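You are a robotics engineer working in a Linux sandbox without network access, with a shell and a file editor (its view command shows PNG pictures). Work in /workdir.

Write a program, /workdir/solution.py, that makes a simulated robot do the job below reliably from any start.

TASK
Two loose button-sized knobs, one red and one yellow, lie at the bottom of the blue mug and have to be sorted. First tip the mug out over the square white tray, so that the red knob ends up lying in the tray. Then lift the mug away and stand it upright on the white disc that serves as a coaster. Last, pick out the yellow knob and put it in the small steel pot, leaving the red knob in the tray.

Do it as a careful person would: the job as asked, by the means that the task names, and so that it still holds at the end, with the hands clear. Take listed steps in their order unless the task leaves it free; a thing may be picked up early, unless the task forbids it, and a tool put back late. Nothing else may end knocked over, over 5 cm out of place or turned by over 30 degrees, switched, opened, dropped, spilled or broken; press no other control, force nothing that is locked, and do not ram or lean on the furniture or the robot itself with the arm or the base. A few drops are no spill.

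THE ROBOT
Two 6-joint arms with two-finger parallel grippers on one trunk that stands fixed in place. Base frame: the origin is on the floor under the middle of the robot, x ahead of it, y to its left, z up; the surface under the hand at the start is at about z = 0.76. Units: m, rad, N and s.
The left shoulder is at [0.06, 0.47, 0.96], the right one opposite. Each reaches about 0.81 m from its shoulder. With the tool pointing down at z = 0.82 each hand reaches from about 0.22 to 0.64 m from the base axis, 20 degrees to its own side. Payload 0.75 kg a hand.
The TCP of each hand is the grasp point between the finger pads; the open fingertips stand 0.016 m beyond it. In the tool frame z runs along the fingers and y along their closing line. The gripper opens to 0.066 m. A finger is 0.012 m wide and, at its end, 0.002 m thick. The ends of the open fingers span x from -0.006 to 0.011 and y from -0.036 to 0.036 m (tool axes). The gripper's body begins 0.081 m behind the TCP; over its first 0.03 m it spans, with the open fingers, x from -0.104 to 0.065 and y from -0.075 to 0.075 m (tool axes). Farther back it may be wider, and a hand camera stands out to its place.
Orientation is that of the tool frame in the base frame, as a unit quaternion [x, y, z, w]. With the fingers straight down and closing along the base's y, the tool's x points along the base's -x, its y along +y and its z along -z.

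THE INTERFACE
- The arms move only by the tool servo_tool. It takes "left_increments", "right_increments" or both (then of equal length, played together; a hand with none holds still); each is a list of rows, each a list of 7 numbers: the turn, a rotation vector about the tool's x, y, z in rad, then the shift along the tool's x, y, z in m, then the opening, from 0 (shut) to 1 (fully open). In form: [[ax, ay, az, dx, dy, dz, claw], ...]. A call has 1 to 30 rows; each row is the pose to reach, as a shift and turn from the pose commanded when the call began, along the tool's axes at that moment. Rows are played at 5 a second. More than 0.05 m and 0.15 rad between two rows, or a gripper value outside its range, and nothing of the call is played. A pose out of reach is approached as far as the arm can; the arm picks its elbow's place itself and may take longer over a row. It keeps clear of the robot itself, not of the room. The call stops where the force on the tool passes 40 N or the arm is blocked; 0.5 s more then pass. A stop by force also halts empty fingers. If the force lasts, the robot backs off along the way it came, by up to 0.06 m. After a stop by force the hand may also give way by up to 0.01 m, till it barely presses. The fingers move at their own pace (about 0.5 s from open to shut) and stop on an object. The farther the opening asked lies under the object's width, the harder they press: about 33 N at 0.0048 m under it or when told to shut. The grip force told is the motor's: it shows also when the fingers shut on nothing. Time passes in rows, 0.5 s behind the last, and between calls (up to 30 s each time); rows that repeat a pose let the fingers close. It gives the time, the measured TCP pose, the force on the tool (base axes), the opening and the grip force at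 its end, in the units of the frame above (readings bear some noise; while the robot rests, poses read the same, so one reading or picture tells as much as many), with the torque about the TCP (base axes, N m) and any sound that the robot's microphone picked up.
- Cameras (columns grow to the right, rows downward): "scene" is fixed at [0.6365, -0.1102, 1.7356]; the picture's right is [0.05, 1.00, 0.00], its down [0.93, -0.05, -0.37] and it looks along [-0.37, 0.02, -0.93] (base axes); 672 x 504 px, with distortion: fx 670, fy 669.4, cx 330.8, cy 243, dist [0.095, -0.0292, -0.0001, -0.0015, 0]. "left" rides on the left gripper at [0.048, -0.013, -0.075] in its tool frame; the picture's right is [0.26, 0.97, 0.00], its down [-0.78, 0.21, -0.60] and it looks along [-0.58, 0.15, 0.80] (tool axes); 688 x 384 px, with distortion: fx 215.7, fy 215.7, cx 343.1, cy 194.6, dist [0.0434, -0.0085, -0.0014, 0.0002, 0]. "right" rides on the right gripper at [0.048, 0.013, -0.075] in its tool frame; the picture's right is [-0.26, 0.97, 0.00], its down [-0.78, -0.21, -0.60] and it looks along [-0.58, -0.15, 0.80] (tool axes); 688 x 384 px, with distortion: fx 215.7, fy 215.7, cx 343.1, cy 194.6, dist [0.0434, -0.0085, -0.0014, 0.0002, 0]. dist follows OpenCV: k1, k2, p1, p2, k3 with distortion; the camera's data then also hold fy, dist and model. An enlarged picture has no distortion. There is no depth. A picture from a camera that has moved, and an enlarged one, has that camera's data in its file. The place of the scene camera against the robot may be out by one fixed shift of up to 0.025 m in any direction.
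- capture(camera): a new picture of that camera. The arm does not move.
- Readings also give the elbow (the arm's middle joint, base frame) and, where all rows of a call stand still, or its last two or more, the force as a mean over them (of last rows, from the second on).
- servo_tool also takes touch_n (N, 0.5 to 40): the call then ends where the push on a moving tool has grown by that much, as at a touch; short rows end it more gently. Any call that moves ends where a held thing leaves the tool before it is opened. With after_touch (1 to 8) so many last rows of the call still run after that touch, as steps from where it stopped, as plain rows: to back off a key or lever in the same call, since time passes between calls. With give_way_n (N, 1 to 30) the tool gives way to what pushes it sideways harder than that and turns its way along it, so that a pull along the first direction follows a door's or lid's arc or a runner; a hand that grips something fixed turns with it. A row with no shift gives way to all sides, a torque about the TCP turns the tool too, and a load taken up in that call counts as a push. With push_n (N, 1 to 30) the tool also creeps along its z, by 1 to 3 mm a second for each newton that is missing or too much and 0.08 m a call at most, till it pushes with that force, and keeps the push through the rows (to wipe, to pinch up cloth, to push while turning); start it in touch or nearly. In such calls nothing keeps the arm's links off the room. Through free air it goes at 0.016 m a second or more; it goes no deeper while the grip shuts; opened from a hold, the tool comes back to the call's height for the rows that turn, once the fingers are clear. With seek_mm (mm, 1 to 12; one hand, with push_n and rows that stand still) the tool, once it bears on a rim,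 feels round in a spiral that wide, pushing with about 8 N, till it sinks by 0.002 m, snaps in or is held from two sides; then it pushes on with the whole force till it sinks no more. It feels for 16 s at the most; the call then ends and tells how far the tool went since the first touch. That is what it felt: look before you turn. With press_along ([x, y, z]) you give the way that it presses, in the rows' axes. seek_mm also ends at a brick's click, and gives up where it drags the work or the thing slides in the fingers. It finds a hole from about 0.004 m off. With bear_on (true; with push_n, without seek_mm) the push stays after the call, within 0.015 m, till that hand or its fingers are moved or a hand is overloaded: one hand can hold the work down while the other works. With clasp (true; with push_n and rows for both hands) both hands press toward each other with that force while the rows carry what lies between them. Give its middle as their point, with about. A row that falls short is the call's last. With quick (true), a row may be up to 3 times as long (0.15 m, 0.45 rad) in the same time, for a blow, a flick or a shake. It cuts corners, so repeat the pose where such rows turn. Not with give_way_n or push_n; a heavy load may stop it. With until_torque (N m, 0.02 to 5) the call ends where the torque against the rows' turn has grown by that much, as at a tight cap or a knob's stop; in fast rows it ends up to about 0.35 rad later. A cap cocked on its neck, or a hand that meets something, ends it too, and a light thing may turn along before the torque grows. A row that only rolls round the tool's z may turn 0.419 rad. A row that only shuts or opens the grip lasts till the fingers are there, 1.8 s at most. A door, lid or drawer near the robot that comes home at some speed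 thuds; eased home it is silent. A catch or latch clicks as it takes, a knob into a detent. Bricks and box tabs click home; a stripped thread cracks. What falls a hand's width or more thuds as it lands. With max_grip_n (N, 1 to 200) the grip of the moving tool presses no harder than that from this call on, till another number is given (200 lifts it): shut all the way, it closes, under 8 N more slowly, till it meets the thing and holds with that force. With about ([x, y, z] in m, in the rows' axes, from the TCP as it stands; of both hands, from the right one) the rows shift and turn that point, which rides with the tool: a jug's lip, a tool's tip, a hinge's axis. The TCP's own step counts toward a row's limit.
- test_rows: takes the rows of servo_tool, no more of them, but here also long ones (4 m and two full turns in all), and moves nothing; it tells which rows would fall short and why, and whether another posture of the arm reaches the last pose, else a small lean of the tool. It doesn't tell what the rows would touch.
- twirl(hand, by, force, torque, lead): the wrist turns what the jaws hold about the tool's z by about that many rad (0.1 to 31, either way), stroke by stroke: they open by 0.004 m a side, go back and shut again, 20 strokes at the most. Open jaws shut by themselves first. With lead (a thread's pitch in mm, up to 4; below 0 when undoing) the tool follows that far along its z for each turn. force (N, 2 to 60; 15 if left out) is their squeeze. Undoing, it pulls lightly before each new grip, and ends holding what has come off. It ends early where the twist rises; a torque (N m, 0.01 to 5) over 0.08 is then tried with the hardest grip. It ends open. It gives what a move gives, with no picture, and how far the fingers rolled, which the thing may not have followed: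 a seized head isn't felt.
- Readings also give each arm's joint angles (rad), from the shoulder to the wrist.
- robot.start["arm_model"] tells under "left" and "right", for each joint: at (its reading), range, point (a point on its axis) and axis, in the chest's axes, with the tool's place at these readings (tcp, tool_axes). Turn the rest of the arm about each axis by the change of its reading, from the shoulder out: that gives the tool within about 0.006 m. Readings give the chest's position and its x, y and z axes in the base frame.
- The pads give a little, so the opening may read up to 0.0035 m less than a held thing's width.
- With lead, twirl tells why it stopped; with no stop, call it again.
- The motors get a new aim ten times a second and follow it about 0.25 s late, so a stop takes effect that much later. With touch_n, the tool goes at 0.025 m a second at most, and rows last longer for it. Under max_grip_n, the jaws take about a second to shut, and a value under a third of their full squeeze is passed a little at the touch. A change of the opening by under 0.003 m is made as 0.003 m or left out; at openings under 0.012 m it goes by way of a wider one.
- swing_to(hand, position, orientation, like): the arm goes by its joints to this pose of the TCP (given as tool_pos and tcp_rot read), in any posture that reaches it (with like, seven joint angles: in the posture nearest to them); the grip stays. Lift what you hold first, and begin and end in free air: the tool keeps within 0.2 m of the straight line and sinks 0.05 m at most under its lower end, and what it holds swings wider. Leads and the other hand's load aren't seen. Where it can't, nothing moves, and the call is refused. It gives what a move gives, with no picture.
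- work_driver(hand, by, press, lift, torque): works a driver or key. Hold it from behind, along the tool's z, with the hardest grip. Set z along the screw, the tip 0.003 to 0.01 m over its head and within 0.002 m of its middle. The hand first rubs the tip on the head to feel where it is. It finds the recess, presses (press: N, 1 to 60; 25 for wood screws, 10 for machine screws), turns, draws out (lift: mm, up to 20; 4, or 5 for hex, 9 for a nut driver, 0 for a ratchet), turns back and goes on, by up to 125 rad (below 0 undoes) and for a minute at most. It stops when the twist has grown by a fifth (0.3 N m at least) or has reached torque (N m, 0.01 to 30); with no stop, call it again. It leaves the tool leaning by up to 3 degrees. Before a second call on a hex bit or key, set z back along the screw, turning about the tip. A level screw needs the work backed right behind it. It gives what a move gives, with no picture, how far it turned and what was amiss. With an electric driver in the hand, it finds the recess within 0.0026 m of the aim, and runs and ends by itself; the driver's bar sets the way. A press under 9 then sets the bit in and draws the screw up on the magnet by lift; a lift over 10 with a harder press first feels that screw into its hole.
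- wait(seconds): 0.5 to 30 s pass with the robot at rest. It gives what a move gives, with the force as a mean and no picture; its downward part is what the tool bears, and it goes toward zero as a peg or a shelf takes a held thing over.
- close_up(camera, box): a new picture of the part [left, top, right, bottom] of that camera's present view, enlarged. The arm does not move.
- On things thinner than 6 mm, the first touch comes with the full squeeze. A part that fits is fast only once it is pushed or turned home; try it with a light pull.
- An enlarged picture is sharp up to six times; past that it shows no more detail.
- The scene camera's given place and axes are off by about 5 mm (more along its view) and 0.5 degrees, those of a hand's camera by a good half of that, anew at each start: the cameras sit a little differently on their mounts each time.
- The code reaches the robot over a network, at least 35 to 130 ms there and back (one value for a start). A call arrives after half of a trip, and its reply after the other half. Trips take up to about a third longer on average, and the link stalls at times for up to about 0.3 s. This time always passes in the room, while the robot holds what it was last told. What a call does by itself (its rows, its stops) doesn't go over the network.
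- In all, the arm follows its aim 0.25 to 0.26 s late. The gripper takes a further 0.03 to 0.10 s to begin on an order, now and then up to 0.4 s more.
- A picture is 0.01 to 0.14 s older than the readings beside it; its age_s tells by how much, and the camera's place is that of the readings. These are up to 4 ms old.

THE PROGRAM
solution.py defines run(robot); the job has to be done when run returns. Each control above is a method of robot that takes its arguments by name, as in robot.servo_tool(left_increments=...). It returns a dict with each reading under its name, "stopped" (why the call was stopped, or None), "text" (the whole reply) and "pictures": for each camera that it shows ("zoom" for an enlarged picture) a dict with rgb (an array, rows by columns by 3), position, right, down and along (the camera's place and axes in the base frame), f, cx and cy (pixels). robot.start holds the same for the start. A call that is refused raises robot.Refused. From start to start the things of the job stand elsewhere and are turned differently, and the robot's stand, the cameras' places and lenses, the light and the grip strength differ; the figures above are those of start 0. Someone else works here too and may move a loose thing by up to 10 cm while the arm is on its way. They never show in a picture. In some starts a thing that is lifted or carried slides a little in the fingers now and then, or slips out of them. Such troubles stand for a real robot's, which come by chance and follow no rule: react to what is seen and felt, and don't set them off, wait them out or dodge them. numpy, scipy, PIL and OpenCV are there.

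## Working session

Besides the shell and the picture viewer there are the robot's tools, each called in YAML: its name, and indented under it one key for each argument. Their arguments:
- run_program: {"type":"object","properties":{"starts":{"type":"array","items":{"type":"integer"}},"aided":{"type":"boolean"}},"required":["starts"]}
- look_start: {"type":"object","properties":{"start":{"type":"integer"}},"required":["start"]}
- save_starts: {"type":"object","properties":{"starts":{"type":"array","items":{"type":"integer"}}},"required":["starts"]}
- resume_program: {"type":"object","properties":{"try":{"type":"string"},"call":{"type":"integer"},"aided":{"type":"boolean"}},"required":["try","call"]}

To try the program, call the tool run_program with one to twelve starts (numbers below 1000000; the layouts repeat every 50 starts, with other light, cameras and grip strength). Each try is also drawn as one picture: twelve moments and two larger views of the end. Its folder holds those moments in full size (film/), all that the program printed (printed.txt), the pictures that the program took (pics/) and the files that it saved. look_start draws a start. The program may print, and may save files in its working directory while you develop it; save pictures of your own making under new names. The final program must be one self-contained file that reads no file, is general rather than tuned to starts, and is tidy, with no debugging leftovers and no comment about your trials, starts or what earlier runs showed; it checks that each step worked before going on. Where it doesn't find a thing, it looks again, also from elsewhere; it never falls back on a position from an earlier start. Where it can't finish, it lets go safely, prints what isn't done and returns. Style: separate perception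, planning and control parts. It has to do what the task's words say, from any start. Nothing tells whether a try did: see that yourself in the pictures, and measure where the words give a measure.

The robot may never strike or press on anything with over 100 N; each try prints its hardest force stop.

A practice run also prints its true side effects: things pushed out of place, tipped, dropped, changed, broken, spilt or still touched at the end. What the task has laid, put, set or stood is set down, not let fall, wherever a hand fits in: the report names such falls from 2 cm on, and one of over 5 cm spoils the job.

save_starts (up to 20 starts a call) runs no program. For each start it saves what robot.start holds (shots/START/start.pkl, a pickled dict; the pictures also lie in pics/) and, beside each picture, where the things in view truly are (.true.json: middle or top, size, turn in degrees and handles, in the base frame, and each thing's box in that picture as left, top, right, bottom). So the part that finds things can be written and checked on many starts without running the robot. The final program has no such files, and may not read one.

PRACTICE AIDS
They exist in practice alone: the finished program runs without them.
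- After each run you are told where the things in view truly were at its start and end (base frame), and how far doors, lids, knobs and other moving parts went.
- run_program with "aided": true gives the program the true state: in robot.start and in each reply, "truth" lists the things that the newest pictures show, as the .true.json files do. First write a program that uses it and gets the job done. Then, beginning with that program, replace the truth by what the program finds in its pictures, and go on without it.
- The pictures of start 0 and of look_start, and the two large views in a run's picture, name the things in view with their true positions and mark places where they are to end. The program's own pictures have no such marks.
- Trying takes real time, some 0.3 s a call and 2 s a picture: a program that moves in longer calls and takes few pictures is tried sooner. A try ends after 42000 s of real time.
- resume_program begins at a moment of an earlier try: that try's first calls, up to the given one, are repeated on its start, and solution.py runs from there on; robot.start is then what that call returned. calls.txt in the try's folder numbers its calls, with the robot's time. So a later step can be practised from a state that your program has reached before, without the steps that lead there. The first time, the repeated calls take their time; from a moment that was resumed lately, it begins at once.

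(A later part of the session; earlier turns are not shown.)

```bash
cd /workdir; cat runs/013_start3/log.txt | cut -c1-250
```

```text
> survey #0 t=0.0
   l follow #1  at [0.23 0.32 1.17] err [-2.7  2.3  4.8] 1.4° q [ 0.8 -0.5  1.7 -0.1  1.8  0.5] w 66.0
   r follow #2  at [ 0.23 -0.32  1.17] err [-2.3 -1.8  3.6] 0.9° q [ 0.8 -0.5  1.7 -0.1  1.8  0.5] w 66.0
   look #3 scene ['tray', 'mug', 'pot', 'disc'] -> disc,handle,mug,pot,tray |  tray  15.6   7.7  -0.2° disc  17.4   6.2 pot  16.7   7.7 mug  12.2   8.3  -0.8°  | mug 0.444 -0.315 0.807 t0 y145 | knob 0.468 -0.331 0.775 t0 y145 | knob 0.450 -0.319 0.7
   look #4 right [] -> disc,handle,mug,pot,tray |  tray   5.4  -1.5  -0.4° disc   8.2  -2.7 pot   7.1  -1.3 mug   3.1   0.2  -1.0°  | mug 0.444 -0.315 0.807 t0 y145 | knob 0.468 -0.331 0.775 t0 y145 | knob 0.450 -0.319 0.775 t0 y145
   look #5 left [] -> disc,handle,mug,pot,tray |  tray   7.0   1.5  -0.3° disc   9.0  -0.2 pot   8.1   0.8 mug   3.9   2.0  -0.9°  | mug 0.444 -0.315 0.807 t0 y145 | knob 0.468 -0.331 0.775 t0 y145 | knob 0.450 -0.319 0.775 t0 y145
   look #6 scene [] -> disc,handle,mug,pot,tray |  tray   6.7   1.3  -0.2° disc   8.4  -0.3 pot   7.8   1.2 mug   3.6   2.1  -0.8°  | mug 0.444 -0.315 0.807 t0 y145 | knob 0.468 -0.331 0.775 t0 y145 | knob 0.450 -0.319 0.775 t0 y145
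   r follow #7  at [ 0.26 -0.2   1.12] err [ 1.  -0.6  7.4] 1.0° q [ 1.  -0.1  1.5 -0.1  1.7  1. ] w 66.0
   look #8 right [] -> disc,mug,tray |  tray   5.9  -0.3  -0.3° disc   7.7  -0.9 pot   7.2  -0.1 mug   3.3   0.4  -0.9°  | mug 0.444 -0.315 0.807 t0 y145 | knob 0.468 -0.331 0.775 t0 y145 | knob 0.450 -0.319 0.775 t0 y145
   l follow #9  at [0.26 0.2  1.12] err [-1.1  4.2  8.3] 1.5° q [ 1.  -0.1  1.5 -0.1  1.7  1. ] w 66.0
   look #10 left [] -> disc,mug,pot,tray |  tray   6.6   0.2  -0.2° disc   8.4  -0.9 pot   7.8  -0.6 mug   4.3  -0.1  -0.6°  | mug 0.444 -0.315 0.807 t0 y145 | knob 0.468 -0.331 0.775 t0 y145 | knob 0.450 -0.319 0.775 t0 y145
> locate #10 t=11.8 left pot
   l follow #11  at [0.293 0.128 1.018] err [-0.9  0.6 10. ] 1.6° q [1.  0.3 1.3 0.  1.7 0. ] w 66.0
   look #12 left ['pot'] -> disc,handle,mug,pot,tray |  tray   8.2  -0.7  -0.3° disc  10.3  -2.0 pot   9.1  -1.6 mug   5.1  -1.9  -0.6°  | mug 0.444 -0.315 0.807 t0 y145 | knob 0.468 -0.331 0.775 t0 y145 | knob 0.450 -0.319 0.775 t0 y145
> park #12 t=16.2 left
   l follow #13  at [0.23 0.32 1.17] err [-1.2  1.8  3.9] 1.4° q [ 0.8 -0.5  1.7 -0.1  1.8  0.5] w 66.0
> bring_mug #13 t=20.1
> take_mug #13 t=20.1 right
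> locate #13 t=20.1 right mug
   r follow #14  at [ 0.485 -0.32   1.018] err [1.1 0.8 6. ] 1.0° q [0.3 0.4 1.1 0.  1.7 0. ] w 66.0
   look #15 right ['mug'] -> handle,mug,tray |  tray   6.4  -2.1  -0.5° disc   8.8  -2.8 pot   7.6  -2.3 mug   2.7  -1.6  -0.9°  | mug 0.444 -0.315 0.807 t0 y145 | knob 0.468 -0.331 0.775 t0 y145 | knob 0.450 -0.319 0.775 t0 y145
> close_in #15 t=23.9 right
   r follow #16  at [ 0.468 -0.364  0.91 ] err [1.4 1.1 5.7] 0.8° q [0.3 0.3 1.7 0.  1.1 0.1] w 34.1
   r settle x1 #17  at [ 0.468 -0.364  0.91 ] err [0.4 0.5 1.7] 0.5° q [0.3 0.3 1.7 0.  1.1 0.1] w 34.1
   look #18 right [] -> handle,mug |  tray   5.6  -2.1  -0.6° disc   8.4  -2.9 pot   7.1  -2.3 mug   1.3  -1.9  -1.2°  | mug 0.444 -0.315 0.807 t0 y145 | knob 0.468 -0.331 0.775 t0 y145 | knob 0.450 -0.319 0.775 t0 y145
   r follow #19  at [ 0.466 -0.364  0.885] err [1.  0.9 3.3] 0.4° q [0.3 0.3 1.7 0.  1.1 0.1] w 34.1
   look #20 right [] -> handle,mug |  tray   5.6  -2.1  -0.6° disc   8.4  -3.0 pot   7.0  -2.3 mug   1.6  -2.0  -0.9°  | mug 0.444 -0.315 0.807 t0 y145 | knob 0.468 -0.331 0.775 t0 y145 | knob 0.450 -0.319 0.775 t0 y145
   r follow #21  at [ 0.467 -0.364  0.885] err [0.5 1.  2.2] 0.6° q [0.3 0.3 1.7 0.  1.1 0.1] w 34.1
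   r settle x1 #22  at [ 0.467 -0.364  0.885] err [-1.2  0.6 -0.7] 0.4° q [0.3 0.3 1.7 0.  1.1 0.1] w 34.1
   r follow #23  at [ 0.467 -0.364  0.835] err [1.1 1.1 3. ] 0.2° q [0.3 0.4 1.8 0.  0.9 0.1] w 34.1
   r settle x1 #24  at [ 0.467 -0.364  0.835] err [0.3 0.9 0.5] 0.2° q [0.3 0.4 1.8 0.  0.9 0.1] w 34.1
   grip 0.000 -> 0.0052
   r follow #26  at [ 0.467 -0.364  0.865] err [ 2.6 -0.2  0.5] 0.3° q [0.3 0.4 1.8 0.  1.  0.1] w 4.9
   look #27 scene ['tray'] -> disc,pot,tray |  tray   5.6  -1.9  -0.4° disc   8.1  -3.5 pot   7.2  -1.7  | mug 0.445 -0.316 0.836 t2 y147 | knob 0.469 -0.333 0.804 t2 y147 | knob 0.451 -0.321 0.804 t2 y147
   look #28 left ['tray'] -> disc,pot,tray |  tray   5.9  -1.6  -0.4° disc   8.3  -3.3 pot   7.4  -1.5  | mug 0.445 -0.316 0.836 t2 y147 | knob 0.469 -0.333 0.804 t2 y147 | knob 0.451 -0.321 0.804 t2 y147
> stand_mug #28 t=36.7 right
   r follow #30  at [ 0.33  -0.047  0.868] err [ 3.8 -1.1 -0.5] 0.7° q [ 1.   0.6  1.3 -0.   1.2  1. ] w 4.9
   r settle x1 #31  at [ 0.33  -0.047  0.868] err [ 0.9 -0.5  1.6] 0.4° q [1.  0.6 1.3 0.  1.2 1. ] w 4.9
   r follow #32  at [ 0.33  -0.047  0.848] err [ 1.6  0.6 -0.4] 0.3° q [1.  0.6 1.4 0.  1.1 1. ] w 4.9
   r follow #33  at [ 0.33  -0.047  0.83 ] err [ 3.7  3.3 10.4] 1.1° q [1.  0.6 1.4 0.  1.1 1. ] w 4.9
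> let_go #34 t=50.9 right
   grip 0.034 -> 0.0341
   r follow #36  at [ 0.333 -0.044  0.906] err [0.9 0.2 0.3] 0.3° q [1.  0.6 1.3 0.  1.3 1. ] w 34.1
> park #36 t=54.0 right
   r follow #37  at [ 0.23 -0.32  1.17] err [-1.8  1.3 -0.8] 0.3° q [ 0.8 -0.5  1.7 -0.1  1.8  0.5] w 66.0
> tip_mug #37 t=59.0
> take_mug #37 t=59.0 left
> locate #37 t=59.0 left mug
   l follow #38  at [0.318 0.023 1.02 ] err [ 0.2 -0.8 10.9] 1.6° q [1.  0.5 1.  0.  1.6 0. ] w 66.0
   look #39 left ['mug'] -> tray |  tray   5.8  -2.1  -0.3° disc   8.0  -3.5 pot   7.2  -1.8 mug   7.3   0.7  -3.9°  | mug 0.313 0.006 0.811 t0 y139 | knob 0.335 -0.013 0.779 t0 y139 | knob 0.319 0.001 0.779 t0 y139
   look #40 scene ['mug'] -> disc,pot,tray |  tray   5.5  -1.9  -0.3° disc   7.9  -3.6 pot   7.4  -1.8 mug   7.3   0.7  -3.9°  | mug 0.313 0.006 0.811 t0 y139 | knob 0.335 -0.013 0.779 t0 y139 | knob 0.319 0.001 0.779 t0 y139
   look #41 right ['mug'] -> handle,mug,pot,tray |  tray   6.5  -2.6  -0.5° disc   8.4  -4.2 pot   7.6  -2.6 mug   6.5   1.5  -0.3°  | mug 0.313 0.006 0.811 t0 y139 | knob 0.335 -0.013 0.779 t0 y139 | knob 0.319 0.001 0.779 t0 y139
   l follow #42  at [0.292 0.01  1.058] err [-0.6  0.9 11.9] 1.3° q [ 1.1  0.5  0.8 -0.   1.8  0.8] w 66.0
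   look #43 left ['mug'] -> disc,pot,tray |  tray   6.1  -2.6  -0.4° disc   8.6  -3.1 pot   7.8  -2.8 mug   6.5   1.6  -0.4°  | mug 0.313 0.006 0.811 t0 y139 | knob 0.335 -0.013 0.779 t0 y139 | knob 0.319 0.001 0.779 t0 y139
   look #44 scene ['mug'] -> disc,handle,mug,pot,tray |  tray   6.2  -2.4  -0.3° disc   8.4  -3.8 pot   7.9  -2.3 mug   5.3  -2.4  -1.0°  | mug 0.313 0.006 0.811 t0 y139 | knob 0.335 -0.013 0.779 t0 y139 | knob 0.319 0.001 0.779 t0 y139
   l follow #45  at [0.214 0.035 1.073] err [-2.   1.3 10.1] 1.2° q [ 1.3  0.2  1.3 -0.3  1.5  1.1] w 66.0
   look #46 left ['mug'] -> disc,pot,tray |  tray   5.9  -2.3  -0.3° disc   8.7  -3.3 pot   7.8  -2.6 mug   5.3  -2.3  -1.0°  | mug 0.313 0.006 0.811 t0 y139 | knob 0.335 -0.013 0.779 t0 y139 | knob 0.319 0.001 0.779 t0 y139
   look #47 scene ['mug'] -> disc,pot,tray |  tray   6.0  -2.3  -0.3° disc   8.3  -3.7 pot   7.5  -2.3 mug   5.2  -2.3  -1.0°  | mug 0.313 0.006 0.811 t0 y139 | knob 0.335 -0.013 0.779 t0 y139 | knob 0.319 0.001 0.779 t0 y139
   look #48 right ['mug'] -> handle,mug,pot,tray |  tray   6.4  -2.5  -0.4° disc   8.4  -3.7 pot   7.7  -2.4 mug   6.1   0.9  -0.7°  | mug 0.313 0.006 0.811 t0 y139 | knob 0.335 -0.013 0.779 t0 y139 | knob 0.319 0.001 0.779 t0 y139
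   l follow #49  at [0.36  0.14  1.108] err [-2.2  1.6 11.1] 1.5° q [ 0.7  0.2  1.2  0.3  1.6 -1. ] w 66.0
   look #50 left ['mug'] -> tray |  tray   6.3  -2.6  -0.4° disc   8.4  -3.7 pot   7.6  -2.4 mug   6.1   0.9  -0.7°  | mug 0.313 0.006 0.811 t0 y139 | knob 0.335 -0.013 0.779 t0 y139 | knob 0.319 0.001 0.779 t0 y139
   look #51 scene ['mug'] -> disc,pot,tray |  tray   6.2  -2.3  -0.3° disc   8.3  -3.8 pot   7.4  -2.5 mug   6.1   0.8  -0.7°  | mug 0.313 0.006 0.811 t0 y139 | knob 0.335 -0.013 0.779 t0 y139 | knob 0.319 0.001 0.779 t0 y139
   look #52 right ['mug'] -> handle,mug,pot,tray |  tray   6.5  -2.5  -0.4° disc   8.4  -3.8 pot   7.5  -2.5 mug   6.3   1.3  -0.6°  | mug 0.313 0.006 0.811 t0 y139 | knob 0.335 -0.013 0.779 t0 y139 | knob 0.319 0.001 0.779 t0 y139
   l follow #53  at [0.101 0.079 1.09 ] err [-1.6  1.   6.8] 1.3° q [ 1.7 -0.   1.6 -0.6  1.5  1.5] w 66.0
   look #54 left ['mug'] -> disc,pot,tray |  tray   5.8  -1.9  -0.2° disc   8.7  -3.4 pot   7.0  -2.6 mug   5.9   1.6  -0.6°  | mug 0.313 0.006 0.811 t0 y139 | knob 0.335 -0.013 0.779 t0 y139 | knob 0.319 0.001 0.779 t0 y139
   look #55 scene ['mug'] -> disc,pot,tray |  tray   6.0  -1.9  -0.2° disc   8.0  -3.5 pot   7.2  -2.1 mug   5.9   1.6  -0.5°  | mug 0.313 0.006 0.811 t0 y139 | knob 0.335 -0.013 0.779 t0 y139 | knob 0.319 0.001 0.779 t0 y139
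   look #56 right ['mug'] -> handle,mug,pot,tray |  tray   6.2  -2.0  -0.3° disc   8.1  -3.5 pot   7.1  -2.1 mug   5.9   2.0  -0.5°  | mug 0.313 0.006 0.811 t0 y139 | knob 0.335 -0.013 0.779 t0 y139 | knob 0.319 0.001 0.779 t0 y139
   l follow #57  at [0.382 0.267 1.117] err [-3.2  2.8  8.3] 1.3° q [ 0.2 -0.   1.5  0.6  1.6 -1.4] w 66.0
   look #58 left ['mug'] -> pot,tray |  tray   6.1  -2.0  -0.4° disc   8.2  -3.6 pot   7.4  -2.3 mug   5.9   2.0  -0.5°  | mug 0.313 0.006 0.811 t0 y139 | knob 0.335 -0.013 0.779 t0 y139 | knob 0.319 0.001 0.779 t0 y139
   look #59 scene ['mug'] -> disc,pot,tray |  tray   6.2  -2.0  -0.3° disc   8.1  -3.6 pot   7.4  -2.1 mug   5.9   2.0  -0.5°  | mug 0.313 0.006 0.811 t0 y139 | knob 0.335 -0.013 0.779 t0 y139 | knob 0.319 0.001 0.779 t0 y139
   look #60 right ['mug'] -> handle,mug,pot,tray |  tray   6.4  -2.1  -0.3° disc   8.1  -3.6 pot   7.4  -2.2 mug   6.0   1.9  -0.4°  | mug 0.313 0.006 0.811 t0 y139 | knob 0.335 -0.013 0.779 t0 y139 | knob 0.319 0.001 0.779 t0 y139
Traceback (most recent call last):
  File "solution.py", line 9, in run
    grip=J.tip_mug()
  File "/workdir/dev/wrap.py", line 34, in g
    r=f(self,*a,**k)
  File "/workdir/dev/whole.py", line 1162, in tip_mug
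    azimuth, grip = self.take_mug(hand, suits)
                    ~~~~~~~~~~~~~^^^^^^^^^^^^^
  File "/workdir/dev/wrap.py", line 34, in g
    r=f(self,*a,**k)
  File "/workdir/dev/whole.py", line 1091, in take_mug
    self.locate(hand, "mug")
    ~~~~~~~~~~~^^^^^^^^^^^^^
  File "/workdir/dev/wrap.py", line 34, in g
    r=f(self,*a,**k)
  File "/workdir/dev/whole.py", line 1083, in locate
    raise Failure("the %s can't be found" % name)
whole.Failure: the mug can't be found
```

```bash
cd /workdir; ls; wc -l dev/src/*.py; cat dev/build.sh; cat solution.py
```

```text
dev
pics
runs
shots
solution.py
start0
summ.py
  144 dev/src/a_base.py
  490 dev/src/b_view.py
  270 dev/src/c_plan.py
  124 dev/src/d_control.py
  145 dev/src/e_job.py
 1173 total
#!/bin/bash
# concatenate parts
cd /workdir
cat dev/src/*.py > dev/whole.py
if [ "$1" = final ]; then cp dev/whole.py solution.py; fi
import sys; sys.path.insert(0,'/workdir/dev')
from wrap import *
def run(robot):
    robot=instrument(robot);J=Job(robot)
    try:
        J.survey()
        J.locate(J.left,'pot');J.park(J.left)
        J.bring_mug()
        grip=J.tip_mug()
        for n in('scene','right'): J.cameras.look(n,'disc')
        J.stand_mug(J.left,grip,J.world.place('disc')+0.001*Z)
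        J.left.opening=1.0
        J.locate(J.left,'mug')
        J.locate(J.left,'tray',0.36)
        data=[]
        def shot(box):
            v=J.cameras.view('left',box);data.append((v,J.world.camera(v),J.world.thing('tray'),robot.truth))
        shot([172,0,516,250])
        ks=[t for t in robot.truth if t['name']=='spare knob']
        for k in ks:
            for d in (0.17,):
                o=list(vantages(J.world,'left',np.array(k['centre']),d))
                if o and J.travel(J.left,o[0]): J.cameras.look('left');shot([230,30,460,200])
        pickle.dump(data,open('knobs.pkl','wb'))
    except Exception: log(traceback.format_exc())
```

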